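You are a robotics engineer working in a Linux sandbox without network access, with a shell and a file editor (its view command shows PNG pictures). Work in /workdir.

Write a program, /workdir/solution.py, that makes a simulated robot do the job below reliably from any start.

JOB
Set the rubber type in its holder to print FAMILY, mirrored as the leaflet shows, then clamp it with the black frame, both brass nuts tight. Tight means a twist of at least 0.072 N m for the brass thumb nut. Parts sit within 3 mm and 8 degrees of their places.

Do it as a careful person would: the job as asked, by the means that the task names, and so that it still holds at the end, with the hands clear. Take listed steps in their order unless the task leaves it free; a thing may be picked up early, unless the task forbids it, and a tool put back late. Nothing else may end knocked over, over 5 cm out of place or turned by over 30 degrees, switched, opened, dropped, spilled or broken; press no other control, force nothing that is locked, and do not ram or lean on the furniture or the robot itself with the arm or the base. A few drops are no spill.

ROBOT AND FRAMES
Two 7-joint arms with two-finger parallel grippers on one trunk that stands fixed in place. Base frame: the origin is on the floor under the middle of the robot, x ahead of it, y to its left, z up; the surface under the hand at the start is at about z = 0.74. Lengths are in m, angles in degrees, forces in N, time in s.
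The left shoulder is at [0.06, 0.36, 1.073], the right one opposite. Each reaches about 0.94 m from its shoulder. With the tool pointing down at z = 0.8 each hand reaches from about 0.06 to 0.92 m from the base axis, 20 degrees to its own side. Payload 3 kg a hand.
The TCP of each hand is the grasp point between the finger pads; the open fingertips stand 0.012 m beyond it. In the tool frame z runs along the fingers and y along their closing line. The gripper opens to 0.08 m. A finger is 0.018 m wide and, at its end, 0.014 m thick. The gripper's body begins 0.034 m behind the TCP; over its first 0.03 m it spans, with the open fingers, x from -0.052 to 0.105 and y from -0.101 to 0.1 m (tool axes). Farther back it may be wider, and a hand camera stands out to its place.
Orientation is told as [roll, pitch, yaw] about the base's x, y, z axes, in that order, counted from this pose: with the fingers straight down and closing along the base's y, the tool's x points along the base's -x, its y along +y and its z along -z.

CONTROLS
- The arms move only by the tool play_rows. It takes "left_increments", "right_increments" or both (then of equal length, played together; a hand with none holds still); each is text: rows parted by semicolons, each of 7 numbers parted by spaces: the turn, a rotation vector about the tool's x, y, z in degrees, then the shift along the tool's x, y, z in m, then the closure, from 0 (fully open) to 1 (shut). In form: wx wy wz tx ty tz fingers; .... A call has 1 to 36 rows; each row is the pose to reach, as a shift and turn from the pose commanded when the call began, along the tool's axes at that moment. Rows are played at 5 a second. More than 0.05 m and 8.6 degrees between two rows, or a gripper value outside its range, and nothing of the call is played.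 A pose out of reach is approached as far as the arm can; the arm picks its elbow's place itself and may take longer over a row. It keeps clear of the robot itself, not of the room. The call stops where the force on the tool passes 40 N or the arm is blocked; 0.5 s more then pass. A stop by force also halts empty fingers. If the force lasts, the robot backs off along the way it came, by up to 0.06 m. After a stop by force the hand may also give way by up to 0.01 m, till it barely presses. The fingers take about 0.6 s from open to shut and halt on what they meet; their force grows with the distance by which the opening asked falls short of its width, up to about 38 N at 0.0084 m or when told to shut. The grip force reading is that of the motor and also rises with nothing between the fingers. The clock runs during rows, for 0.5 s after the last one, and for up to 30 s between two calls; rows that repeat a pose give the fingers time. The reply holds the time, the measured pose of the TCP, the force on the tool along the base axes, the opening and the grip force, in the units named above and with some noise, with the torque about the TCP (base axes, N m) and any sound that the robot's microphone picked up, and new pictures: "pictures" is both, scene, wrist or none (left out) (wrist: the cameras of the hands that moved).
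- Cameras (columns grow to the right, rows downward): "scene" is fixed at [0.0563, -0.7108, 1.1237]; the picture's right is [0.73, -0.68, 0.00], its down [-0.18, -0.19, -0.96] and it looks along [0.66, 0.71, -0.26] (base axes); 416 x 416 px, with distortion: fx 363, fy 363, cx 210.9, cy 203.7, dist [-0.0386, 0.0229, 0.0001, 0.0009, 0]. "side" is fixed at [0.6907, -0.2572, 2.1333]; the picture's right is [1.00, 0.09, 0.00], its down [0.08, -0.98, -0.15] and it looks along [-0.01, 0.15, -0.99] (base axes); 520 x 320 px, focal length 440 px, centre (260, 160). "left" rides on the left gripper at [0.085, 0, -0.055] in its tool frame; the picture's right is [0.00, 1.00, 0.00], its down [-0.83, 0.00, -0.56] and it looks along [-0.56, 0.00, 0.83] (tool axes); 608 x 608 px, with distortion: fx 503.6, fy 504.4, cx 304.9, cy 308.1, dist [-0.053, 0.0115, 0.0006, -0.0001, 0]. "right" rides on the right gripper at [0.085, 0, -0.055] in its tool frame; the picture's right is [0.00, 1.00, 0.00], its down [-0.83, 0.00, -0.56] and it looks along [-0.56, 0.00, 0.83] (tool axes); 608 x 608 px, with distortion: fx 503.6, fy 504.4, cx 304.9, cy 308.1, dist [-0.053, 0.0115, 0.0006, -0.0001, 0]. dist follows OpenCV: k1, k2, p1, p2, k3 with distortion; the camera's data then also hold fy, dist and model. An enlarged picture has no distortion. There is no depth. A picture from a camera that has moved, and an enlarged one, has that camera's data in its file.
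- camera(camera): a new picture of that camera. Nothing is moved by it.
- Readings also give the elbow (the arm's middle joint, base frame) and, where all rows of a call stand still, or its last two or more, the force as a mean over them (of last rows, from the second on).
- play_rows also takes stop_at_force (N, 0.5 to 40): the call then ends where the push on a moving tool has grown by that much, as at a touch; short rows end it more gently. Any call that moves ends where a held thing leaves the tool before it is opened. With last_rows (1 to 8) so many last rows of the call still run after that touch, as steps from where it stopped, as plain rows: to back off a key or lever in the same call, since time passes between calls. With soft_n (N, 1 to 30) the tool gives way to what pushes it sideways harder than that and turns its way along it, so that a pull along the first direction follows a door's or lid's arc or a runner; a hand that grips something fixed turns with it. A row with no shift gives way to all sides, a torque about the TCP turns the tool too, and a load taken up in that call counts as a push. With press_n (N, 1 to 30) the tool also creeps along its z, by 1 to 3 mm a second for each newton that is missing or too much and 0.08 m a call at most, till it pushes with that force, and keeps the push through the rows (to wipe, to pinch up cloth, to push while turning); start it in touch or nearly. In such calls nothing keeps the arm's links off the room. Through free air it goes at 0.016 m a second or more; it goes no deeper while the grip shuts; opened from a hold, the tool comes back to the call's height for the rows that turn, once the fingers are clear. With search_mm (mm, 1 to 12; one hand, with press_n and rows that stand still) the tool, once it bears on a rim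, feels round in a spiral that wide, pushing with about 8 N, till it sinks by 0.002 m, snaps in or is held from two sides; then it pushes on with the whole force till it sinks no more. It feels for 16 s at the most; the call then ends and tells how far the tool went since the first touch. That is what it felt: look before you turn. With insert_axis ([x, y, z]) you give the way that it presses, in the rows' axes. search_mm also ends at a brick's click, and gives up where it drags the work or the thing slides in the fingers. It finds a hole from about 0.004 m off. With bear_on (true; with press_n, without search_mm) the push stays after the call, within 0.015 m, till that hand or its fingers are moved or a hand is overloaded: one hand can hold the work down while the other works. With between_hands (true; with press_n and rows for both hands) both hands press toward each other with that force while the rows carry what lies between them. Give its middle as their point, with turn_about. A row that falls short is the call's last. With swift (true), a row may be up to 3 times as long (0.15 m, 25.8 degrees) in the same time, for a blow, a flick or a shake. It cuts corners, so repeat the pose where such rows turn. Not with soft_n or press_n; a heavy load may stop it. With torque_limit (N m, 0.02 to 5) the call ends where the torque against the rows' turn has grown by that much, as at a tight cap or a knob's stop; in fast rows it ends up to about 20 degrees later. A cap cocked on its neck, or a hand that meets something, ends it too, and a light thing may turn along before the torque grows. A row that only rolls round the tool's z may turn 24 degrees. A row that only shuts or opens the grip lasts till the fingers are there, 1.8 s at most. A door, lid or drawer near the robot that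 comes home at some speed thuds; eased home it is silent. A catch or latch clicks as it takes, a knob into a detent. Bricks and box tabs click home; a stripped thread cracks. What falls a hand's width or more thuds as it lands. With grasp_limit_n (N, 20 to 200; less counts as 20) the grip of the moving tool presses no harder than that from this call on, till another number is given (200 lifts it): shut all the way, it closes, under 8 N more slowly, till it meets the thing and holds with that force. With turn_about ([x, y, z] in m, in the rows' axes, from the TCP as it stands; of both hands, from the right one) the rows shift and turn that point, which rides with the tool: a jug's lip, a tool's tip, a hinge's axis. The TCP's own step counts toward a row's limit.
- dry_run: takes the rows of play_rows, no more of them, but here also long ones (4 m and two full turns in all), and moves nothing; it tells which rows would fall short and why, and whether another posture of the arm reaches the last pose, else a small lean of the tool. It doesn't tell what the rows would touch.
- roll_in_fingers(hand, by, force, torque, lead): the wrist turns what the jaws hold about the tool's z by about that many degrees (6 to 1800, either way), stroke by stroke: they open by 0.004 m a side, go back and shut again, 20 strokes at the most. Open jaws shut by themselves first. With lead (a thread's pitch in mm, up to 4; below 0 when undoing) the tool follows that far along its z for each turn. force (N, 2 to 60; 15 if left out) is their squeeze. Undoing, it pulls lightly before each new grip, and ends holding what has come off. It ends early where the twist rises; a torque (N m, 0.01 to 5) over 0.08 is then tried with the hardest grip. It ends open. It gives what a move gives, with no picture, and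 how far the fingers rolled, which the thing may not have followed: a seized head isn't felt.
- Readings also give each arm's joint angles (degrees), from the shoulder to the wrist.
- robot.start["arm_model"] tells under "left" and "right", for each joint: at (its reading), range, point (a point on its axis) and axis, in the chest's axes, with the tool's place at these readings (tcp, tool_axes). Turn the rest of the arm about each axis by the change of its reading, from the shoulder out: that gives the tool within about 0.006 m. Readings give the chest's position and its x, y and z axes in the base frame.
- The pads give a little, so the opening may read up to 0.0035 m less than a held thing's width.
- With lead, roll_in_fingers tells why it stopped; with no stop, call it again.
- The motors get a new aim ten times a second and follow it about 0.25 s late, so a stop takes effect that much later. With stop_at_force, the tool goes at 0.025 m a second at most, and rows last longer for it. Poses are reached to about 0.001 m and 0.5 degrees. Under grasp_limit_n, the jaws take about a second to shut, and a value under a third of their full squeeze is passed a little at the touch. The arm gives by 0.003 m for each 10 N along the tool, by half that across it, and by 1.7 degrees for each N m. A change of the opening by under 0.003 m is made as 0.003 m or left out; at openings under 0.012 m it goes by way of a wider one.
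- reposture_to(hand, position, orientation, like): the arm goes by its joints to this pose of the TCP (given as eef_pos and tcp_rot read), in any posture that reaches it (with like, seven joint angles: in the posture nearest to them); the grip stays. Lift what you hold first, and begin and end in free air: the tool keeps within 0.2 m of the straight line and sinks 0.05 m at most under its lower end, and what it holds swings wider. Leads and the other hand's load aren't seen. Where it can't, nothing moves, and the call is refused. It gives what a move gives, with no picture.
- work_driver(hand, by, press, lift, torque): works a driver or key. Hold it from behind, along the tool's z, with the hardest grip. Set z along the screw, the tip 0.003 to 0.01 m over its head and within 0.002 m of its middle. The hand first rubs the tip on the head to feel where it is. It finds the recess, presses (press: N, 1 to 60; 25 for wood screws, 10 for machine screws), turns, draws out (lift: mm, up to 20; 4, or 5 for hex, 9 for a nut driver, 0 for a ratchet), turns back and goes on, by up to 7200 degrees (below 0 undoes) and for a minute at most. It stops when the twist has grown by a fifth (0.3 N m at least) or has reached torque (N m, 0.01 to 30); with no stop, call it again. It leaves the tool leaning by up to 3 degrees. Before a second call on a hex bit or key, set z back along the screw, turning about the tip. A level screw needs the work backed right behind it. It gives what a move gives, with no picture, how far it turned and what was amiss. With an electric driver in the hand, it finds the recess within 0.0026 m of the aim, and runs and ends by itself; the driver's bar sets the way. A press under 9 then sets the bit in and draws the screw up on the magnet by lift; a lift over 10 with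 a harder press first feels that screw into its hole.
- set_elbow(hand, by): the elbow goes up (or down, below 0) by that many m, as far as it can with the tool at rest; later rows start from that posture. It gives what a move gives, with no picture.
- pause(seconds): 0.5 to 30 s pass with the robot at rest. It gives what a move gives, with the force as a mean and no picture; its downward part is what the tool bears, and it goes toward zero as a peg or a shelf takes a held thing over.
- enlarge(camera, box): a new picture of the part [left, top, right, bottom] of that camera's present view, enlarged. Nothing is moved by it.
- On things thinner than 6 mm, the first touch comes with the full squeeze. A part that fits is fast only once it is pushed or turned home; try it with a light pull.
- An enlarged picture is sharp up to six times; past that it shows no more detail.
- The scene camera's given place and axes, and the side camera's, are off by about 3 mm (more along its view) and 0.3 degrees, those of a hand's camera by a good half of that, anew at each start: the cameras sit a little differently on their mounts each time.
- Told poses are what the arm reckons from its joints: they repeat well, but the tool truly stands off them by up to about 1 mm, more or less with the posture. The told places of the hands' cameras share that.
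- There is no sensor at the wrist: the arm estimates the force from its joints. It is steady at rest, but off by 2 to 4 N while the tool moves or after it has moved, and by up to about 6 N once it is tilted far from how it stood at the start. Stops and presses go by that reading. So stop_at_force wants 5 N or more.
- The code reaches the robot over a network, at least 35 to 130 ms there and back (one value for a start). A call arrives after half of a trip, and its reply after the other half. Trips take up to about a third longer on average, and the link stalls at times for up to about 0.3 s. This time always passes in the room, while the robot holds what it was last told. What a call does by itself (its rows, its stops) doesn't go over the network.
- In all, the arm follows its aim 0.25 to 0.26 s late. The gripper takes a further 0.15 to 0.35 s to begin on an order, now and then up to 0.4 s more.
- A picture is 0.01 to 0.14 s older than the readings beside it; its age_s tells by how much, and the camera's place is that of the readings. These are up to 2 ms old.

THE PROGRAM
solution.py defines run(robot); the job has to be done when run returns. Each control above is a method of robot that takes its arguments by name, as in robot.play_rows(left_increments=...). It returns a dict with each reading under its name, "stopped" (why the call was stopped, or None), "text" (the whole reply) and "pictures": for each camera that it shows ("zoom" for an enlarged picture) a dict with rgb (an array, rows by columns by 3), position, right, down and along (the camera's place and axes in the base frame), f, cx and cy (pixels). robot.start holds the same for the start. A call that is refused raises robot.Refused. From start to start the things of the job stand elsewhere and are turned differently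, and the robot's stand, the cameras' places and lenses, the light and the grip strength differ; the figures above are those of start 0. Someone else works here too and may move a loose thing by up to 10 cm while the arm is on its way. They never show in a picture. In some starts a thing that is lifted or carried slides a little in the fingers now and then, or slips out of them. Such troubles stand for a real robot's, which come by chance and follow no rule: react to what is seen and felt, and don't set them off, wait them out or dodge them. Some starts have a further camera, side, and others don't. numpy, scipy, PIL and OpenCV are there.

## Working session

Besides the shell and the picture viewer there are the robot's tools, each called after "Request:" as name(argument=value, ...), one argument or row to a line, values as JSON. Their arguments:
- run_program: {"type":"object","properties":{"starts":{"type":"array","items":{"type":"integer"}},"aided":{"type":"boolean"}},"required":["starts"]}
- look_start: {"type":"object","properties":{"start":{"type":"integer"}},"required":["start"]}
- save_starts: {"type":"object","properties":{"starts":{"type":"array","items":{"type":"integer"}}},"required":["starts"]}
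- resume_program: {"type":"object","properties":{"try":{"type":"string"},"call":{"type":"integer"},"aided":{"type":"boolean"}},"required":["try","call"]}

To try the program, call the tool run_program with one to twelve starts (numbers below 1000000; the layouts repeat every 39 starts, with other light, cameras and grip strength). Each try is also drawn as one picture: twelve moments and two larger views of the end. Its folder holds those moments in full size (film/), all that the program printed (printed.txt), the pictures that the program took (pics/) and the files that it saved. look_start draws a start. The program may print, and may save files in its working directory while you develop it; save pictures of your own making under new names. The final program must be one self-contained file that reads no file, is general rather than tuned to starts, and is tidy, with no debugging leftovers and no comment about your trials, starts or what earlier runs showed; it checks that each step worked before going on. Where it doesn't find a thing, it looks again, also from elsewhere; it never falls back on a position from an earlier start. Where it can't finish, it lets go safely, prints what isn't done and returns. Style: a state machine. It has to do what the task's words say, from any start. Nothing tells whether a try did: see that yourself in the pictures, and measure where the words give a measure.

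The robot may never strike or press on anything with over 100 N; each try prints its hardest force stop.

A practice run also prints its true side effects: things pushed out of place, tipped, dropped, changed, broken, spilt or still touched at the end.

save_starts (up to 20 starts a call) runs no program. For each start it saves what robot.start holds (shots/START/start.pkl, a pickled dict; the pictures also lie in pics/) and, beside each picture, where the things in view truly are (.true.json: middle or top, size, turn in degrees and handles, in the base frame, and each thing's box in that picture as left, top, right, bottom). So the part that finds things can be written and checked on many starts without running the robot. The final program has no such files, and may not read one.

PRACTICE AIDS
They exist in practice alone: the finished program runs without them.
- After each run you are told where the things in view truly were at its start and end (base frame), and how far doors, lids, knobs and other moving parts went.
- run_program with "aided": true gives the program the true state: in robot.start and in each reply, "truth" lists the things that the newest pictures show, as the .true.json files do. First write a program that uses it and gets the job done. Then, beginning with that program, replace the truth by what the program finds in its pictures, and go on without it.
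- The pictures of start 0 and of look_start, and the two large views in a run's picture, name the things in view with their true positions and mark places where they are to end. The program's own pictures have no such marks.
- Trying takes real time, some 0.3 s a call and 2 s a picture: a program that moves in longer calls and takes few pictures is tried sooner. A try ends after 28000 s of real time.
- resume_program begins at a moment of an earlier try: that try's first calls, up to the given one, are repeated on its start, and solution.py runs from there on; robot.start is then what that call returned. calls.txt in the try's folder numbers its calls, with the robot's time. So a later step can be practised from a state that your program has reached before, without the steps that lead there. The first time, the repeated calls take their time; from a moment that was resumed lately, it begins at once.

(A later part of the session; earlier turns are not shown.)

View /tmp/m.png

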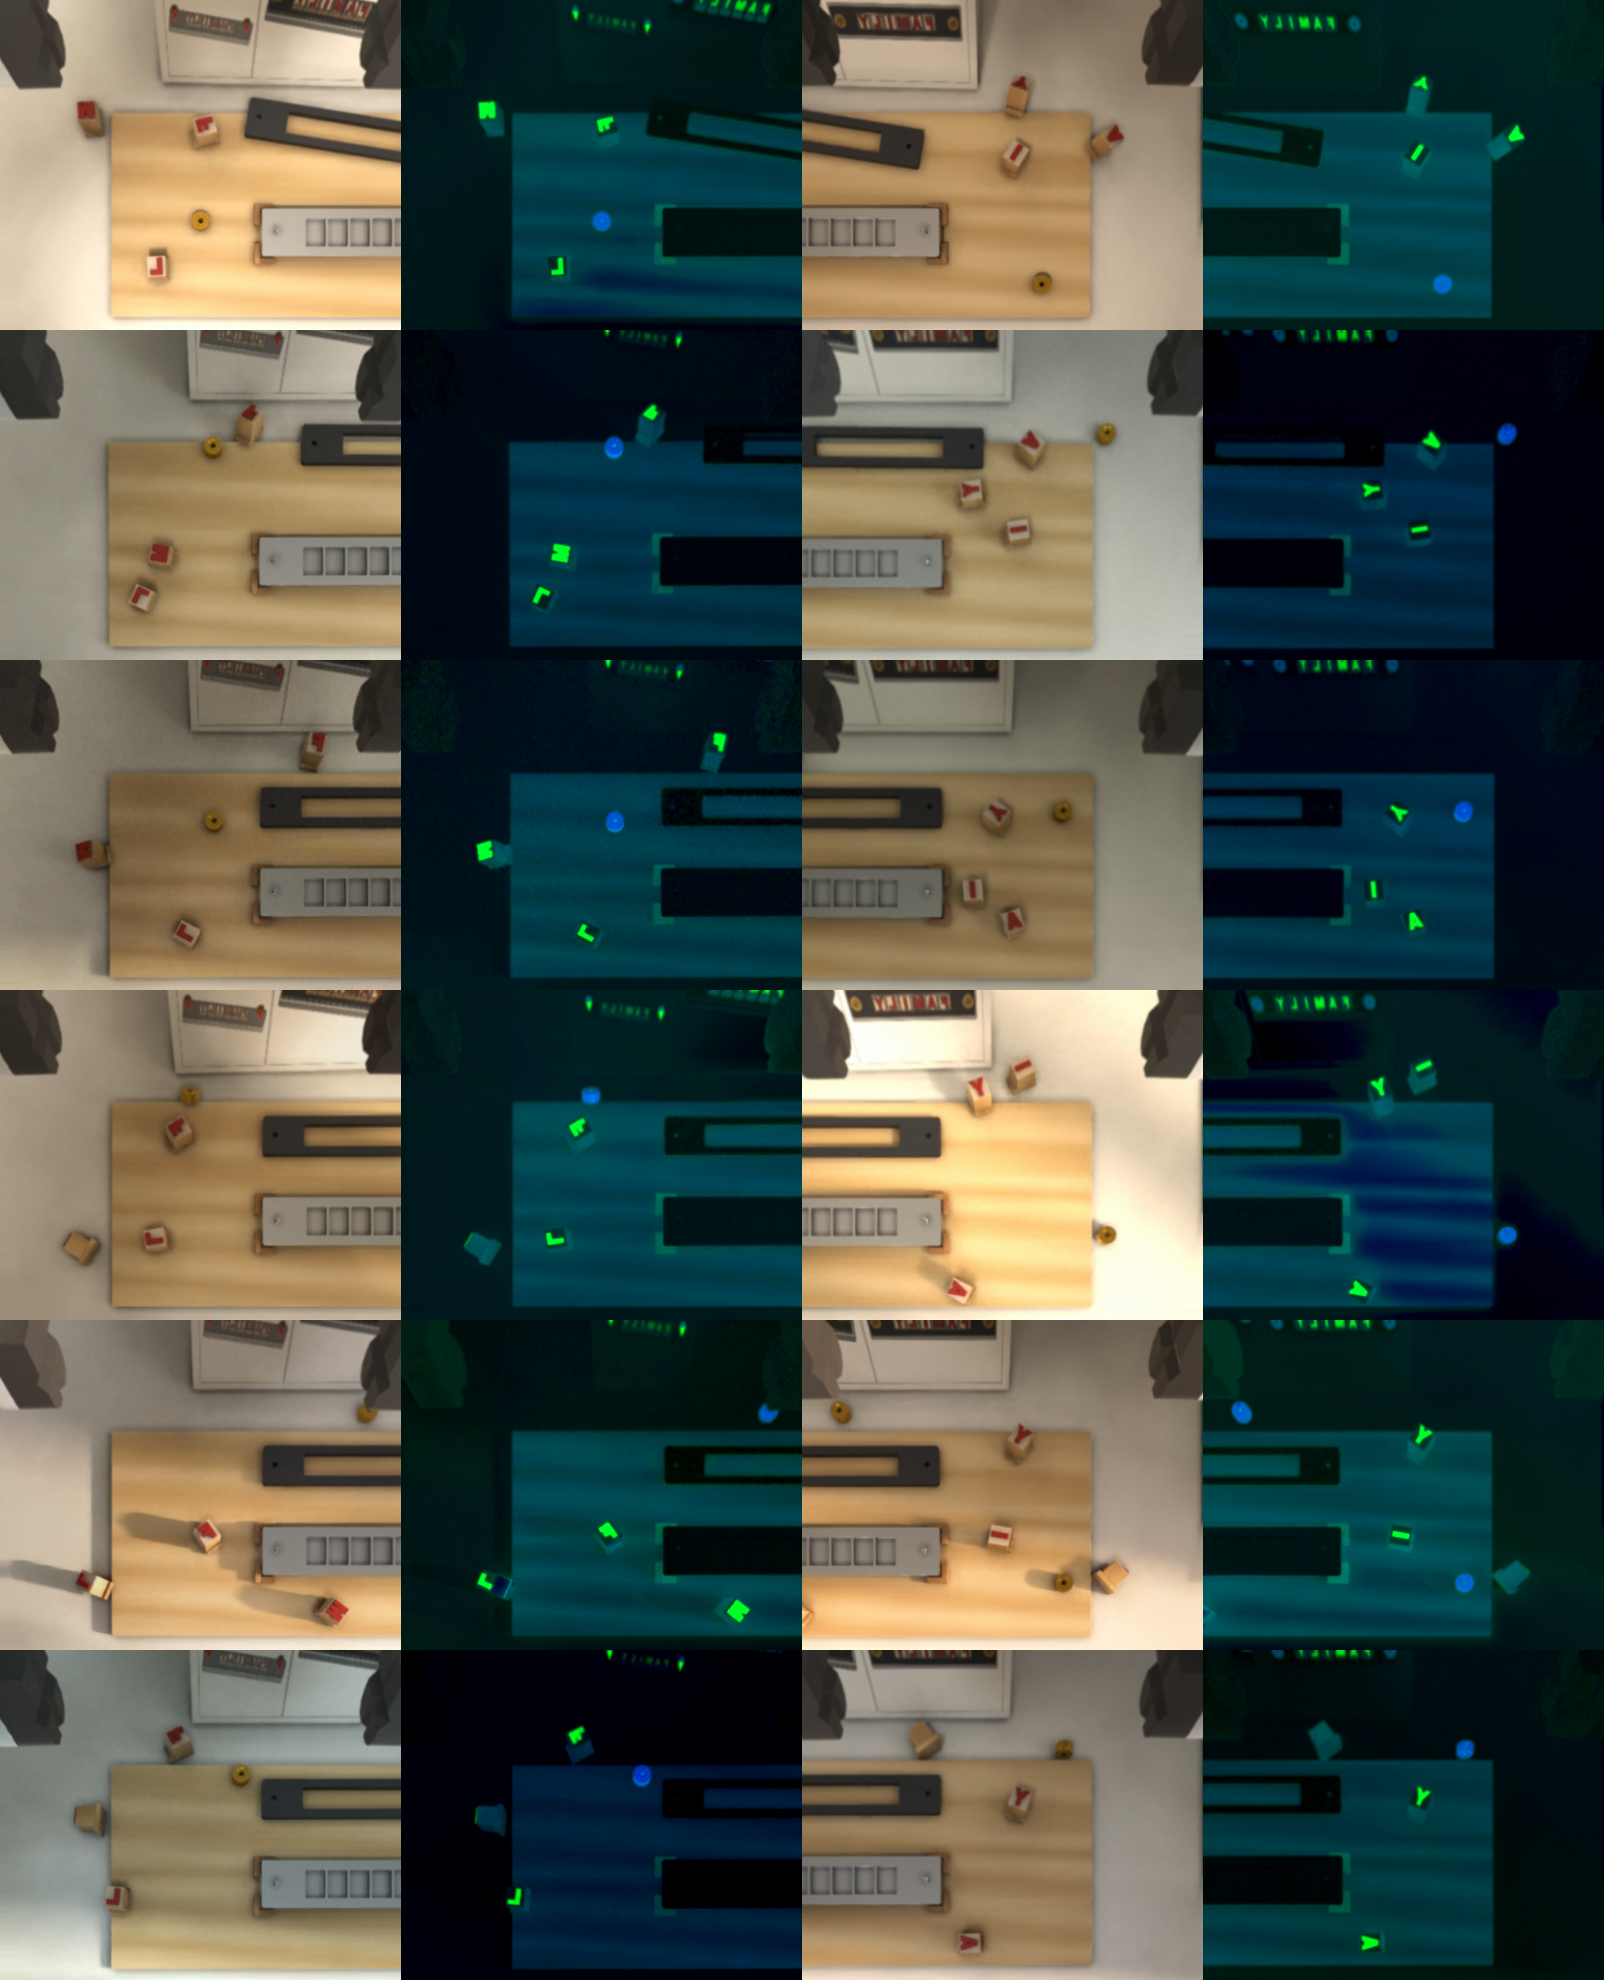

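```bash
cd /workdir; ls; ls src dev runs; wc -l src/*.py dev/*.py; cat src/a_geom.py src/b_arm.py
```

```text
dev
pics
runs
shots
solution.py
src
start0
tab.py
tab.txt
tab2.py
dev:
base.py
cal.py
collect.py
data.py
mont.py
show.py
t_hold.py
t_nut.py
t_pad.py
t_pad0.py
t_part.py
t_part2.py
t_part3.py
t_part4.py
t_x.py

runs:
003_start3
004_start0
005_start11
006_start11
007_start22
008_start3
009_start1
009_start25
010_start0
010_start10
010_start14
010_start15
010_start19
010_start21
010_start22
010_start23
010_start3
010_start4
010_start5
010_start9

src:
a_geom.py
b_arm.py
c_shapes.py
d_vision.py
e_parts.py
   74 src/a_geom.py
  155 src/b_arm.py
  148 src/c_shapes.py
  183 src/d_vision.py
   48 src/e_parts.py
   64 dev/base.py
  141 dev/cal.py
   54 dev/collect.py
   34 dev/data.py
   13 dev/mont.py
    8 dev/show.py
   13 dev/t_hold.py
   27 dev/t_nut.py
   48 dev/t_pad.py
   12 dev/t_pad0.py
   29 dev/t_part.py
   15 dev/t_part2.py
   27 dev/t_part3.py
   11 dev/t_part4.py
   11 dev/t_x.py
 1115 total
import itertools
import math

import cv2
import numpy as np
from scipy.spatial.transform import Rotation

MM = 1e-3
X, Y, Z = np.eye(3)
DOWN = np.diag([-1.0, 1.0, -1.0])


# ---------------------------------------------------------------- geometry

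def turn(axis, degrees):
    """The rotation about a unit axis."""
    return cv2.Rodrigues(np.asarray(axis, float) * math.radians(degrees))[0]


def turn_of(matrix):
    """The rotation vector of a rotation, in degrees."""
    return Rotation.from_matrix(matrix).as_rotvec(degrees=True)


def unit(vector):
    return vector / (np.linalg.norm(vector, axis=-1, keepdims=True) + 1e-12)


def angle(a, b):
    return np.degrees(np.arccos(np.clip((unit(a) * unit(b)).sum(-1), -1, 1)))


def swing(a, b):
    """The shortest rotation that takes direction a to direction b."""
    axis = np.cross(a, b)
    if np.linalg.norm(axis) < 1e-9:
        axis = np.cross(a, Y if abs(unit(a)[1]) < 0.9 else X)
    return turn(unit(axis), angle(a, b))


def pose(rotation=np.eye(3), place=(0, 0, 0)):
    matrix = np.eye(4)
    matrix[:3, :3], matrix[:3, 3] = rotation, place
    return matrix


def inverse(matrix):
    return np.linalg.inv(matrix)


def carry(matrix, points):
    return np.asarray(points, float) @ matrix[:3, :3].T + matrix[:3, 3]


def shifted(matrix, shift):
    return pose(matrix[:3, :3], matrix[:3, 3] + shift)


def gap(a, b):
    """The distance and the angle between two poses."""
    return np.linalg.norm(a[:3, 3] - b[:3, 3]), np.linalg.norm(turn_of(a[:3, :3].T @ b[:3, :3]))


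def hand_turn(yaw, pitch=0.0, roll=0.0):
    """The tool's axes when it points down, is rolled and pitched, and then turned about the vertical."""
    return turn(Z, yaw) @ turn(Y, pitch) @ turn(X, roll) @ DOWN


def lean_and_yaw(rotation):
    """Splits the tool's axes into a lean (a rotation vector) after a turn about the vertical."""
    lean = swing(-Z, rotation[:, 2])
    flat = lean.T @ rotation @ DOWN
    return turn_of(lean), math.degrees(math.atan2(flat[1, 0], flat[0, 0]))


# ---------------------------------------------------------------- arms

MOUNT = pose(turn(Y, -34.22) @ turn(Z, 90), np.array([85, 0, -55]) * MM)
FULL_OPENING = 80 * MM
EASY_POSTURE = np.array([5.0, 15.0, 0.0, 110.0, 0.0, 55.0, 5.0])


class Chain:
    """The kinematics of one arm, for many poses at once."""

    def __init__(self, start, side):
        model = start['arm_model'][side]
        chest = pose(np.array(start['chest axes']).T, start['chest position'])
        self.zero = np.radians(model['at'])
        self.limits = np.radians(model['range'])
        self.points = carry(chest, model['point'])
        self.axes = unit(np.array(model['axis']) @ chest[:3, :3].T)
        self.tool = chest @ pose(Rotation.from_matrix(np.array(model['tool_axes']).T).as_matrix(), model['tcp'])

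    def forward(self, joints):
        """The tool's axes, its place and the Jacobian for each row of joint angles."""
        rotation, shift = np.tile(np.eye(3), (len(joints), 1, 1)), np.zeros((len(joints), 3))
        axes, points = [], []
        for axis, point, change in zip(self.axes, self.points, (joints - self.zero).T):
            axes.append(rotation @ axis)
            points.append(rotation @ point + shift)
            rotation = rotation @ Rotation.from_rotvec(change[:, None] * axis).as_matrix()
            shift = points[-1] - rotation @ point
        place = rotation @ self.tool[:3, 3] + shift
        axes, points = np.stack(axes, 1), np.stack(points, 1)
        jacobian = np.concatenate([np.cross(axes, place[:, None] - points), 0.3 * axes], 2)
        return rotation @ self.tool[:3, :3], place, jacobian.transpose(0, 2, 1)

    def solve(self, poses):
        """Joint angles in degrees for tool poses, elbow up, and whether each pose was met."""
        poses = np.asarray(poses)
        joints = np.tile(np.radians(EASY_POSTURE), (len(poses), 1))
        freedom = np.array([1, 1, 0.15, 1, 1, 1, 1])
        rotation = self.forward(joints)[0]
        twist = rotation.transpose(0, 2, 1) @ poses[:, :3, :3]
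        sense = np.sign(self.axes[6] @ self.tool[:3, 2])
        joints[:, 6] += sense * np.arctan2(twist[:, 1, 0] - twist[:, 0, 1], twist[:, 0, 0] + twist[:, 1, 1])
        for _ in range(22):
            rotation, place, jacobian = self.forward(joints)
            spin = Rotation.from_matrix(poses[:, :3, :3] @ rotation.transpose(0, 2, 1)).as_rotvec()
            error = np.c_[poses[:, :3, 3] - place, 0.3 * spin]
            jacobian = jacobian * freedom
            gram = jacobian @ jacobian.transpose(0, 2, 1) + 1e-4 * np.eye(6)
            step = (jacobian.transpose(0, 2, 1) @ np.linalg.solve(gram, error[..., None]))[..., 0] * freedom
            joints += step / np.maximum(1, abs(step).max(1, keepdims=True) / 0.4)
            joints[:, 3] = joints[:, 3].clip(math.radians(28), None)
        middle = self.limits[6].mean()
        joints[:, 6] = (joints[:, 6] - middle + math.pi) % math.tau - math.pi + middle
        return np.degrees(joints), np.linalg.norm(error, axis=1) < 1 * MM

    def ease(self, poses):
        """For each pose, how many degrees the joints keep from a limit or a stretched arm; below 0 if out of reach."""
        joints, met = self.solve(poses)
        limits = np.degrees(self.limits)
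        limits[3, 0] = 28
        return np.where(met, np.minimum(joints - limits[:, 0], limits[:, 1] - joints).min(1), -90)


class Arm:
    """One arm with its gripper and camera."""

    def __init__(self, robot, side):
        self.robot, self.side = robot, side
        self.sign = 1 if side == 'left' else -1
        self.reply = robot.start
        self.chain = Chain(robot.start, side)
        self.closure = 1 - min(self.opening / FULL_OPENING, 1)
        self.offset = inverse(self.told_pose) @ camera_pose(robot.start['pictures'][side]) @ inverse(MOUNT)
        self.mount = MOUNT

    @property
    def pose(self):
        """The pose of the point between the pads, which stands a little off the one that the arm tells."""
        return self.told_pose @ self.offset

    @property
    def told_pose(self):
        axes = Rotation.from_euler('xyz', self.reply[self.side + '_tcp_rot'], degrees=True).as_matrix()
        return pose(axes @ DOWN, self.reply[self.side + '_eef_pos'])

    @property
    def opening(self):
        return self.reply[self.side + '_opening']

    def call(self, control, **arguments):
        """Calls a control of the robot, keeps its readings and tells why it stopped, if it did."""
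        self.reply = getattr(self.robot, control)(**arguments)
        return self.reply['stopped']

    def play(self, poses, **options):
        steps = [inverse(self.told_pose) @ goal @ inverse(self.offset) for goal in poses]
        rows = [[*turn_of(step[:3, :3]), *step[:3, 3], self.closure] for step in steps]
        text = ';'.join(' '.join(f'{value:.5f}' for value in row) for row in rows)
        return self.call('play_rows', **{self.side + '_increments': text}, pictures='none', **options)

    def path(self, goal, stride, twist):
        """Poses on a straight line to the goal; the hand turns the way round that its last joint allows."""
        start = self.pose
        (lean0, yaw0), (lean1, yaw1) = lean_and_yaw(start[:3, :3]), lean_and_yaw(goal[:3, :3])
        wrist = self.chain.solve([goal])[0][0, 6] - self.reply[self.side + '_joint angles'][6]
        expected = wrist * np.sign(self.chain.axes[6] @ self.chain.tool[:3, 2]) * -1
        spin = (yaw1 - yaw0 - expected + 180) % 360 - 180 + expected
        line = goal[:3, 3] - start[:3, 3]
        count = math.ceil(max(np.linalg.norm(line) / stride, (abs(spin) + np.linalg.norm(lean1 - lean0)) / twist, 1))
        poses = []
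        for share in np.linspace(0, 1, count + 1)[1:]:
            lean = Rotation.from_rotvec(lean0 + share * (lean1 - lean0), degrees=True).as_matrix()
            poses.append(pose(lean @ hand_turn(yaw0 + share * spin), start[:3, 3] + share * line))
        return poses

    def move(self, goal, stride=35 * MM, twist=7.0, rest=1, **options):
        """Moves in a straight line, so much a row, and rests there for some rows; tells why it stopped short."""
        poses = self.path(goal, stride, twist) + [goal] * rest
        while poses:
            count = len(poses) if len(poses) <= 36 else min(36, len(poses) - 6)
            stopped = self.play(poses[:count], **options)
            if stopped:
                return stopped
            poses = poses[count:]
        return None

    def grip(self, opening):
        self.closure = 1 - min(opening / FULL_OPENING, 1)
        return self.play([self.pose] * 2)

    def view(self, target=None, width=None):
        """A picture of the hand's camera: the whole, or an enlarged one of so much width around a point."""
        if target is None:
            return View(self.robot.camera(camera=self.side)['pictures'][self.side], self)
        lens = self.robot.start['pictures'][self.side]
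        size = lens['rgb'].shape[0]
        x, y, depth = carry(inverse(self.pose @ self.mount), target)
        half = int(np.clip(lens['f'] * width / depth / 2, size / 11.5, size / 2))
        column, row = np.clip([lens['cx'] + lens['f'] * x / depth, lens['cy'] + lens['f'] * y / depth],
                              half, size - half).astype(int).tolist()
        box = [column - half, row - half, column + half, row + half]
        return View(self.robot.enlarge(camera=self.side, box=box)['pictures']['zoom'], self)


def camera_pose(picture):
    axes = np.array([picture['right'], picture['down'], picture['along']], float).T
    return pose(Rotation.from_matrix(axes).as_matrix(), picture['position'])


def looking_at(target, distance, yaw, pitch=0.0):
    """The tool pose at which the hand's camera has a point in the middle of its picture."""
    axes = hand_turn(yaw, pitch)
    return pose(axes, target - axes @ carry(MOUNT, distance * Z))
```

```bash
cd /workdir; cat src/c_shapes.py src/d_vision.py src/e_parts.py
```

```text
# ---------------------------------------------------------------- shapes (in mm, the origin in the middle of the foot)

def edge(a, b, face1, face2, fillet=0.0, weight=1.0, crease=0.6, pitch=3.0):
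    """Points along the edge between two faces: place, direction, both normals, fillet and weights."""
    a, b, face1, face2 = np.array([a, b, face1, face2], float)
    length = np.linalg.norm(b - a)
    count = max(2, round(length / pitch))
    inset = min(1.2 / length, 0.25)
    places = a + np.linspace(inset, 1 - inset, count)[:, None] * (b - a) - fillet * (face1 + face2)
    rest = [*unit(b - a), *face1, *face2, fillet * MM, weight, weight * crease]
    return np.c_[places * MM, np.tile(rest, (count, 1))]


def rim(corners, z, facing, **options):
    """The edges of a level polygon; its walls face to the right of the way round."""
    corners = [np.array([x, y, z], float) for x, y in corners]
    return [edge(a, b, facing * Z, np.cross(unit(b - a), Z), **options)
            for a, b in zip(corners, corners[1:] + corners[:1])]


def rectangle(x, y, middle=0.0):
    return [(middle - x, -y), (middle + x, -y), (middle + x, y), (middle - x, y)]


def posts(x, y, low, high, middle=0.0, **options):
    return [edge([middle + i * x, j * y, low], [middle + i * x, j * y, high], i * X, j * Y, **options)
            for i in (1, -1) for j in (1, -1)]


def circle(radius, z, facing, flush=False, weight=1.0, count=28):
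    """The rim of a cylinder, or a circle that lies flush in a face."""
    around = np.arange(count) * math.tau / count
    out = np.c_[np.cos(around), np.sin(around), 0 * around]
    face = np.tile(facing * Z, (count, 1))
    return [np.c_[(radius * out + z * Z) * MM, np.cross(Z, out), face, face if flush else out,
                  np.tile([0, weight, weight if flush else 0.6 * weight], (count, 1))]]


def box(x, y, z):
    return np.array([x, y, z], float).T * MM


def pierces(points, eye, solid):
    """Whether the line from each point to the eye passes through a box."""
    ray = eye - points
    ray = np.where(abs(ray) < 1e-9, 1e-9, ray)
    a, b = (solid[0] - points) / ray, (solid[1] - points) / ray
    enter, leave = np.minimum(a, b).max(-1), np.maximum(a, b).min(-1)
    return (leave > enter) & (leave > 0) & (enter < 1)


class Shape:
    """The edges that a thing shows and the boxes that it fills."""

    def __init__(self, edges, solids, cores=()):
        self.edges, self.solids, self.cores = np.vstack(edges), solids, cores
        self.corners = np.array([corner for solid in solids for corner in itertools.product(*solid.T)])
        self.middle = (self.corners.min(0) + self.corners.max(0)) / 2
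        self.radius = np.linalg.norm(self.corners - self.middle, axis=1).max()

    def outline(self, eye):
        """Place, direction and weight of the edge points that show from a point in the shape's own frame."""
        axis, along, face1, face2, (fillet, weight, crease) = (*np.split(self.edges[:, :12], 4, 1), self.edges[:, 12:].T)
        sight = unit(eye - axis)
        seen1, seen2 = (sight * face1).sum(1), (sight * face2).sum(1)
        both = (seen1 > 0) & (seen2 > 0)
        outward = unit(np.cross(along, sight))
        outward *= np.sign((outward * (face1 + face2)).sum(1))[:, None]
        outward[both] = unit(face1 + face2)[both]
        points = axis + fillet[:, None] * outward
        weight = np.where(both, crease * (np.minimum(seen1, seen2) > 0.08), weight)
        shows = (np.maximum(seen1, seen2) > 0.12) & (weight > 0)
        for core in self.cores:
            shows &= ~pierces(points, eye, core)
        return points[shows], along[shows], weight[shows]


WORD = 'FAMILY'
LETTERS = {
    'F': [(-7.1, 3.9), (0.8, 3.9), (0.8, 2.3), (-6, 2.3), (-6, -3.2), (0.8, -3.2), (0.8, -9.6), (7.1, -9.6),
          (7.1, 9.6), (-7.1, 9.6)],
    'A': [(-8.8, -9.6), (-2.8, -9.6), (-2, -7.2), (2, -7.2), (2.8, -9.6), (8.8, -9.6), (3.1, 9.6), (-3.1, 9.6)],
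    'M': [(-9.3, -9.6), (-3.7, -9.6), (-3.7, -2), (-2.3, -9.6), (2.3, -9.6), (3.7, -2), (3.7, -9.6), (9.3, -9.6),
          (9.3, 9.6), (1.85, 9.6), (0, 1.8), (-1.85, 9.6), (-9.3, 9.6)],
    'I': rectangle(3.15, 9.6),
    'L': [(0.8, -3.5), (-7.1, -3.5), (-7.1, -9.6), (7.1, -9.6), (7.1, 9.6), (0.8, 9.6)],
    'Y': [(-3, -2.2), (-3, -9.6), (3, -9.6), (3, -2.2), (9, 9.6), (2.3, 9.6), (0, 5), (-2.3, 9.6), (-9, 9.6)],
}
PITCH, POCKET_DEPTH, STUD_X, STUD_HEIGHT = 26 * MM, 6 * MM, 112 * MM, 15 * MM
HOLDER_HEIGHT, BOARD_HEIGHT, FLANGE_HEIGHT, FRAME_HEIGHT = 16 * MM, 9 * MM, 6.5 * MM, 7.5 * MM


def type_shape(letter=None):
    """A piece of type: a flange, a body, a cream plate and, if it is known, the raised letter, its top toward y."""
    edges = rim(rectangle(10.2, 11.1), 28.9, 1, crease=1) + rim(rectangle(10.8, 12), 28.4, 1, fillet=0.7, crease=0)
    edges += posts(10.8, 12, 6.5, 28.4, fillet=0.7) + posts(10.9, 15.9, 0, 6.5, fillet=0.7)
    edges += rim(rectangle(10.9, 15.9), 0, -1, fillet=0.7) + rim(rectangle(10.9, 15.9), 6.5, 1, fillet=0.7)
    if letter:
        edges += rim(LETTERS[letter], 31, 1, fillet=0.3, crease=0) + rim(LETTERS[letter], 29.2, -1)
    cores = [box((-10.1, 10.1), (-10.9, 10.9), (0.7, 28.7)), box((-10.2, 10.2), (-15.2, 15.2), (0.7, 5.8))]
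    solids = [box((-10.8, 10.8), (-12, 12), (0, 31)), box((-10.9, 10.9), (-15.9, 15.9), (0, 6.5))]
    return Shape(edges, solids, cores)


def nut_shape(ring=True):
    """The thumb nut; only its top has a sunk ring."""
    edges = circle(10.75, 10.8, 1) + circle(10.6, 0, -1) + posts(10.95, 10.95, 0, 10.9, fillet=10.95, crease=0)
    edges += circle(2.9, 10, 1, flush=True, count=12) + circle(2.8, 0, -1, flush=True, count=12)
    if ring:
        edges += circle(6.8, 11, 1, flush=True, weight=0.4, count=20)
    return Shape(edges, [box((-10.9, 10.9), (-10.9, 10.9), (0, 10.9))])


def frame_shape():
    edges = []
    for z, facing in ((7.5, 1), (0, -1)):
        for corners in (rectangle(126, 23), rectangle(77.2, 12.95)[::-1]):
            edges += rim(corners, z, facing, fillet=0.3, crease=0, pitch=5)
    bars = [((-126, 126), (12.95, 23)), ((-126, 126), (-23, -12.95)), ((77.2, 126), (-23, 23)), ((-126, -77.2), (-23, 23))]
    solids = [box(x, y, (0, 7.5)) for x, y in bars]
    return Shape(edges, solids, [solid + np.array([[0.4], [-0.4]]) * MM for solid in solids])


def holder_shape():
    """The holder; its origin is in the middle of its top, and its x runs along the word."""
    edges = rim(rectangle(128, 28), 0, 1, fillet=0.5, crease=0.5, pitch=6)
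    for pocket in range(6):
        edges += rim(rectangle(11.7, 16.7, (pocket - 2.5) * 26)[::-1], 0, 1, fillet=0.2, crease=0.5, pitch=6)
    solids = [box((-134, 134), (-35, 35), (-16, -8)), box((-128, 128), (-28, 28), (-16, 0))]
    solids += [box((x - 2.5, x + 2.5), (-2.5, 2.5), (0, 15)) for x in (-112, 112)]
    return Shape(edges, solids)


def pads_shape():
    """The edges of both finger pads that the hand's camera sees, with the gripper open."""
    runs = [[(9.0, 49.15, -6.3), (8.72, 49.32, 9.77), (7.04, 39.38, 10.88), (3.56, 39.38, 11.21)],
            [(-1.35, 39.45, 11.48), (-5.69, 39.22, 10.0), (-8.03, 39.56, 4.84)],
            [(-7.39, 39.44, 0.04), (-7.58, 39.6, -5.73), (-8.51, 47.92, -5.46)]]
    edges = [edge(np.multiply(a, mirror), np.multiply(b, mirror), X - Z, Z - X, pitch=1)
             for run in runs for a, b in zip(run, run[1:]) for mirror in ((1, 1, 1), (1, -1, 1))]
    return Shape(edges, [box((84, 86), (-1, 1), (-56, -54))])


PADS = pads_shape()
TYPE, NUT, PLAIN_NUT, FRAME, HOLDER = type_shape(), nut_shape(), nut_shape(False), frame_shape(), holder_shape()
TYPES = {letter: type_shape(letter) for letter in WORD}


# ---------------------------------------------------------------- seeing

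class View:
    """An undistorted picture with the pose of its camera."""

    def __init__(self, picture, arm):
        self.focal = np.array([picture['f'], picture.get('fy', picture['f'])])
        self.centre = np.array([picture['cx'], picture['cy']]) - 0.5
        rgb = picture['rgb']
        if 'dist' in picture:
            lens = np.array([[self.focal[0], 0, self.centre[0]], [0, self.focal[1], self.centre[1]], [0, 0, 1]])
            rgb = cv2.undistort(rgb, lens, np.array(picture['dist']))
        self.log = np.log(cv2.GaussianBlur(rgb.astype(np.float32), (0, 0), 0.9) + 12)
        self.grain = np.median(np.linalg.norm(self.log[:, 2::4] - self.log[:, :-2:4], axis=2)) / 2
        self.red = redness(self)
        self.tool = camera_pose(picture) @ inverse(MOUNT)
        self.pose = self.tool @ arm.mount
        half = arm.opening / 2 / MM
        self.screens = [(self.tool, box((-13, 12), sorted((sign * (half - 2), sign * (half + 30))), (-40, 14)))
                        for sign in (1, -1)]

    @property
    def eye(self):
        return self.pose[:3, 3]

    def project(self, points):
        local = (points - self.eye) @ self.pose[:3, :3]
        return local[..., :2] / np.maximum(local[..., 2:], 1e-3) * self.focal + self.centre

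    def sample(self, points, image=None):
        """The picture's values at a two-dimensional array of points."""
        pixels = self.project(points).astype(np.float32)
        return cv2.remap(self.log if image is None else image, pixels, None, cv2.INTER_LINEAR,
                         borderMode=cv2.BORDER_REPLICATE)

    def shows(self, points, screens=()):
        """Whether points are in the picture, and hidden neither by the fingers nor by (pose, box) screens."""
        pixels = self.project(points)
        free = ((pixels > 8) & (pixels < np.array(self.log.shape[1::-1]) - 8)).all(-1)
        for frame, solid in [*self.screens, *screens]:
            back = inverse(frame)
            free &= ~pierces(carry(back, points), carry(back, self.eye), solid)
        return free

    def outline(self, shape, placing):
        points, along, weight = shape.outline(carry(inverse(placing), self.eye))
        return carry(placing, points), along @ placing[:3, :3].T, weight

    def strength(self, slope):
        """How surely a change of colour for each pixel is an edge, from 0 to 1."""
        return np.clip((slope - 1.5 * self.grain - 0.002) / 0.025, 0, 1)

    def profiles(self, points, along, reach):
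        """For each edge point: the direction across its edge, a pixel's size there, and the change of colour
        along that direction, in steps of half a pixel."""
        across = unit(np.cross(along, points - self.eye))
        pixel = np.linalg.norm(points - self.eye, axis=1) / self.focal[0]
        count = int(max(reach / np.median(pixel), 1.5) * 2) + 3
        line = points[:, None] + np.outer(pixel, np.arange(-count, count + 1) / 2)[..., None] * across[:, None]
        colour = sum(self.sample(line + side * (pixel[:, None] * along)[:, None]) for side in (-2, 0, 2)) / 3
        return across, pixel, np.linalg.norm(colour[:, 4:] - colour[:, :-4], axis=2) / 2

    def edges_near(self, points, along, reach):
        """For each edge point: the direction across its edge, how far along that an edge lies, and its strength."""
        across, pixel, slope = self.profiles(points, along, reach)
        before, here, after = slope[:, :-2], slope[:, 1:-1], slope[:, 2:]
        count = here.shape[1] // 2
        peaks = (here >= before) & (here >= after)
        merit = peaks * np.sqrt(here) * np.exp(-np.linspace(-1, 1, 2 * count + 1) ** 2)
        best = np.arange(len(points)), merit.argmax(1)
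        before, here, after = before[best], here[best], after[best]
        between = np.clip(0.5 * (before - after) / np.minimum(before - 2 * here + after, -1e-9), -1, 1)
        return across, (best[1] - count + between) / 2 * pixel, self.strength(here) * peaks[best], pixel

    def best_shift(self, shape, placing, reach, screens=()):
        """The shift across the line of sight that lays most of a shape's edges on edges of the picture."""
        points, along, weight = self.outline(shape, placing)
        free = self.shows(points, screens)
        if free.sum() < 5:
            return np.zeros(3)
        across, pixel, slope = self.profiles(points[free], along[free], 1.5 * reach)
        shifts = level_grid(0, reach / 14, 14).reshape(-1, 3) @ swing(Z, points.mean(0) - self.eye).T
        steps = np.round(2 * shifts @ across.T / pixel).astype(int) + slope.shape[1] // 2
        votes = cv2.blur(np.sqrt(slope.clip(0, 0.1)), (5, 1))[np.arange(len(slope)), steps.clip(0, slope.shape[1] - 1)]
        return shifts[(votes @ weight[free]).argmax()]


def fit(shape, views, guess, reaches=(3, 2, 1.3, -4, 1, 0.7, 0.5), doubt=(20, 20, 20, 40, 40, 40), screens=()):
    """Moves a shape till its edges lie on those of the pictures; gives its pose and the share of edges that agree.

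    The doubt tells how far off the guess may be: in mm along, and in degrees about, the shape's own axes.
    Several pictures need not agree exactly: each may see the shape a little shifted.
    """
    slack = np.tile((0.6, 0.6, 1.2) if len(views) > 1 else (0.001,) * 3, len(views))
    sights = [swing(Z, guess[:3, 3] - view.eye) for view in views]
    stiffness = np.diag(1 / np.r_[np.array(doubt[:3]) * MM, np.radians(doubt[3:]), slack * MM] ** 2)
    centre = pose(place=shape.middle)
    placing, shifts, agreement = guess, np.zeros((len(views), 3)), 0.0
    for reach in np.array(reaches) * MM:
        found = []
        for index, view in enumerate(views):
            if reach < 0:
                shifts[index] = view.best_shift(shape, placing, -reach, screens) @ sights[index]
            seen = shifted(placing, sights[index] @ shifts[index])
            points, along, weight = view.outline(shape, seen)
            free = view.shows(points, screens)
            if free.sum() > 4:
                across, offset, strength, pixel = view.edges_near(points[free], along[free], reach if reach > 0 else 1.2 * MM)
                local, lever = across @ placing[:3, :3], carry(inverse(seen @ centre), points[free])
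                own = np.kron(np.eye(len(views))[index], across @ sights[index])
                found.append(np.c_[local, np.cross(lever, local), own, offset, strength, weight[free], pixel])
        if not found:
            return guess, 0.0
        found = np.vstack(found)
        jacobian, (offset, strength, weight, pixel) = found[:, :-4], found[:, -4:].T
        strayed = inverse(guess @ centre) @ placing @ centre
        strayed = np.r_[strayed[:3, 3], np.radians(turn_of(strayed[:3, :3])), shifts.ravel()]
        scale = np.maximum(max(reach, 0) / 3 or 0.4 * MM, pixel / 2)
        step = np.zeros(len(strayed))
        for _ in range(4):
            trust = weight * strength / (scale ** 2 + (offset - jacobian @ step) ** 2) / 4
            step = np.linalg.solve(jacobian.T @ (trust[:, None] * jacobian) + stiffness,
                                   jacobian.T @ (trust * offset) - stiffness @ strayed)
        placing = placing @ centre @ pose(Rotation.from_rotvec(step[3:6]).as_matrix(), step[:3]) @ inverse(centre)
        shifts += step[6:].reshape(-1, 3)
        miss = (offset - jacobian @ step) / np.maximum(0.4 * MM, pixel)
        agreement = (weight * strength * np.exp(-miss ** 2 / 2)).sum() / weight.sum()
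    return placing, agreement


def level_grid(centre, cell, count):
    """Points on a level square, so many cells to each side of its centre; the first index runs along x."""
    steps = np.arange(-count, count + 1) * cell
    return centre + np.stack([*np.meshgrid(steps, steps, indexing='ij'), np.zeros((len(steps),) * 2)], -1)


def edge_maps(view, centre, cell, count, bins=12):
    """For each of some directions, where on a level plane the picture seems to have an edge that runs so."""
    grid = level_grid(centre, cell / 3, 3 * count + 1)
    flat = view.sample(grid)
    dx, dy = (cv2.Sobel(flat, cv2.CV_32F, *order) / 8 for order in ((0, 1), (1, 0)))
    xx, yy, xy = (cv2.GaussianBlur((a * b).sum(2), (0, 0), 1) for a, b in ((dx, dx), (dy, dy), (dx, dy)))
    pixel = np.linalg.norm(centre - view.eye) / view.focal[0]
    slope = np.sqrt(np.hypot(xx - yy, 2 * xy)) * min(1, 3 * pixel / cell) ** 0.5
    strength = view.strength(slope) * view.shows(grid)
    normal = np.arctan2(2 * xy, xx - yy) / 2
    maps = []
    for direction in np.arange(bins) * math.pi / bins:
        answer = (strength * np.sin(normal - direction) ** 12).astype(np.float32)
        answer = cv2.GaussianBlur(cv2.dilate(answer, np.ones((5, 5))), (0, 0), 2)[1::3, 1::3]
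        maps.append(answer - 0.6 * cv2.blur(answer, (9, 9)))
    return np.array(maps)


def sweep(shape, views, turns, centre, reach, cell, rises=(0.0,), keep=10):
    """Tries a shape in all given turns at all places around a centre; gives the poses that match best."""
    span = round(reach / cell)
    margin = round((1.5 * shape.radius + max(np.abs(rises))) / cell) + 1
    slack = round(max(np.abs(rises)) / cell) + 1
    size = 2 * (span + slack) + 1
    maps = [np.lib.stride_tricks.sliding_window_view(edge_maps(view, centre, cell, span + slack + margin), (size, size), (1, 2))
            for view in views]
    tries = []
    for rotation in turns:
        placing = pose(rotation, centre - rotation @ shape.middle)
        total = 0
        for view, windows in zip(views, maps):
            points, along, weight = view.outline(shape, placing)
            drop = (points - view.eye) / (view.eye[2] - points[:, 2:])
            cells = np.round((points + drop * (points[:, 2:] - centre[2]) - centre)[:, :2] / cell).astype(int)
            cells = cells.clip(-margin, margin) + margin
            along = along + drop * along[:, 2:]
            bins = np.round(np.arctan2(along[:, 1], along[:, 0]) / math.pi * len(windows)).astype(int) % len(windows)
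            score = np.tensordot(weight.astype(np.float32), windows[bins, cells[:, 0], cells[:, 1]], 1) - 0.12 * weight.sum()
            slant = (centre - view.eye)[:2] / (view.eye[2] - centre[2])
            starts = (slack + np.round(np.outer(rises, slant) / cell)).astype(int).clip(0, 2 * slack)
            total = total + np.array([score[i:i + 2 * span + 1, j:j + 2 * span + 1] for i, j in starts])
        k, i, j = np.unravel_index(total.argmax(), total.shape)
        tries.append((total[k, i, j], shifted(placing, [(i - span) * cell, (j - span) * cell, rises[k]])))
    tries.sort(key=lambda entry: -entry[0])
    return [placing for _, placing in tries[:keep]]


def ring_of_ups(tilt, count):
    """Directions in a part's own frame that may point up, for half of the way round."""
    return [turn(Z, 180 * k / count) @ turn(Y, tilt) @ Z for k in range(count)]


def turns_for(ups, step):
    """All turns that bring one of these directions of a part up."""
    return [turn(Z, yaw) @ swing(up, Z) for up in ups for yaw in range(0, 180 if abs(up[2]) > 0.99 else 360, step)]


USUAL_TYPE_TURNS = turns_for([Z, X, turn(X, -101) @ Z], 8) + turns_for(ring_of_ups(17, 3) + ring_of_ups(31, 5), 12)
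OTHER_TYPE_TURNS = turns_for([up for tilt in range(45, 180, 15) for up in ring_of_ups(tilt, round(11 * math.sin(math.radians(tilt))))] + [-Z], 15)
NUT_TURNS = [np.eye(3)] + [turn(Z, yaw) @ turn(Y, tilt) for tilt in (18, 36, 54, 72, 90) for yaw in range(0, 360, 15)]
HALF_TURN = pose(turn(Z, 180))


def redness(view):
    """Where a picture has the red of the letters, from 0 to 1."""
    red, green, blue = view.log.transpose(2, 0, 1)
    return np.clip((red - green - 0.45) / 0.2, 0, 1) * np.clip((0.55 - (green - blue) / np.maximum(red - green, 0.1)) / 0.2, 0, 1)


def read_letter(views, placing):
    """The letter on a piece of type and the piece's pose with that letter upright; None where no letter is clear."""
    errors = dict.fromkeys([(letter, flip) for letter in WORD for flip in (1, -1) if (letter, flip) != ('I', -1)], 0.0)
    count = 0
    for view in views:
        seen, _ = fit(TYPE, [view], placing, (1.2, 0.7, 0.5), (1, 1, 1, 0.2, 0.2, 0.2))
        sight = unit(carry(inverse(seen), view.eye) - 31 * MM * Z)
        grid = carry(seen, level_grid(31 * MM * Z, 0.25 * MM, 46))
        red, light = view.sample(grid, view.red), view.sample(grid)[..., 0]
        if sight[2] < 0.35 or red.mean() < 0.1:
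            continue
        count += 1
        face = red * np.clip((light - np.median(light[red > 0.3]) + 0.4) / 0.2, 0, 1)
        for letter, flip in errors:
            layers = []
            for depth in (0, 1, 2):
                corners = (flip * np.array(LETTERS[letter]) + depth * sight[:2] / sight[2])[:, ::-1] * 4 + 46
                layers.append(cv2.fillPoly(np.zeros_like(face), [np.round(corners * 16).astype(np.int32)], 1.0, shift=4))
            top, walls = cv2.erode(layers[0], np.ones((3, 3))), cv2.dilate(np.max(layers, 0), np.ones((3, 3)))
            errors[letter, flip] += (top * (1 - face) + (1 - walls) * face).sum() / 16
    (letter, flip), rival = sorted(errors, key=errors.get)[:2]
    global DBG; DBG=(errors[letter, flip]/max(count,1),errors[rival]/max(count,1))
    if not count or errors[letter, flip] > 50 * count or errors[rival] < 1.3 * errors[letter, flip] + 4 * count:
        return None, placing
    return letter, placing if flip > 0 else placing @ HALF_TURN
```

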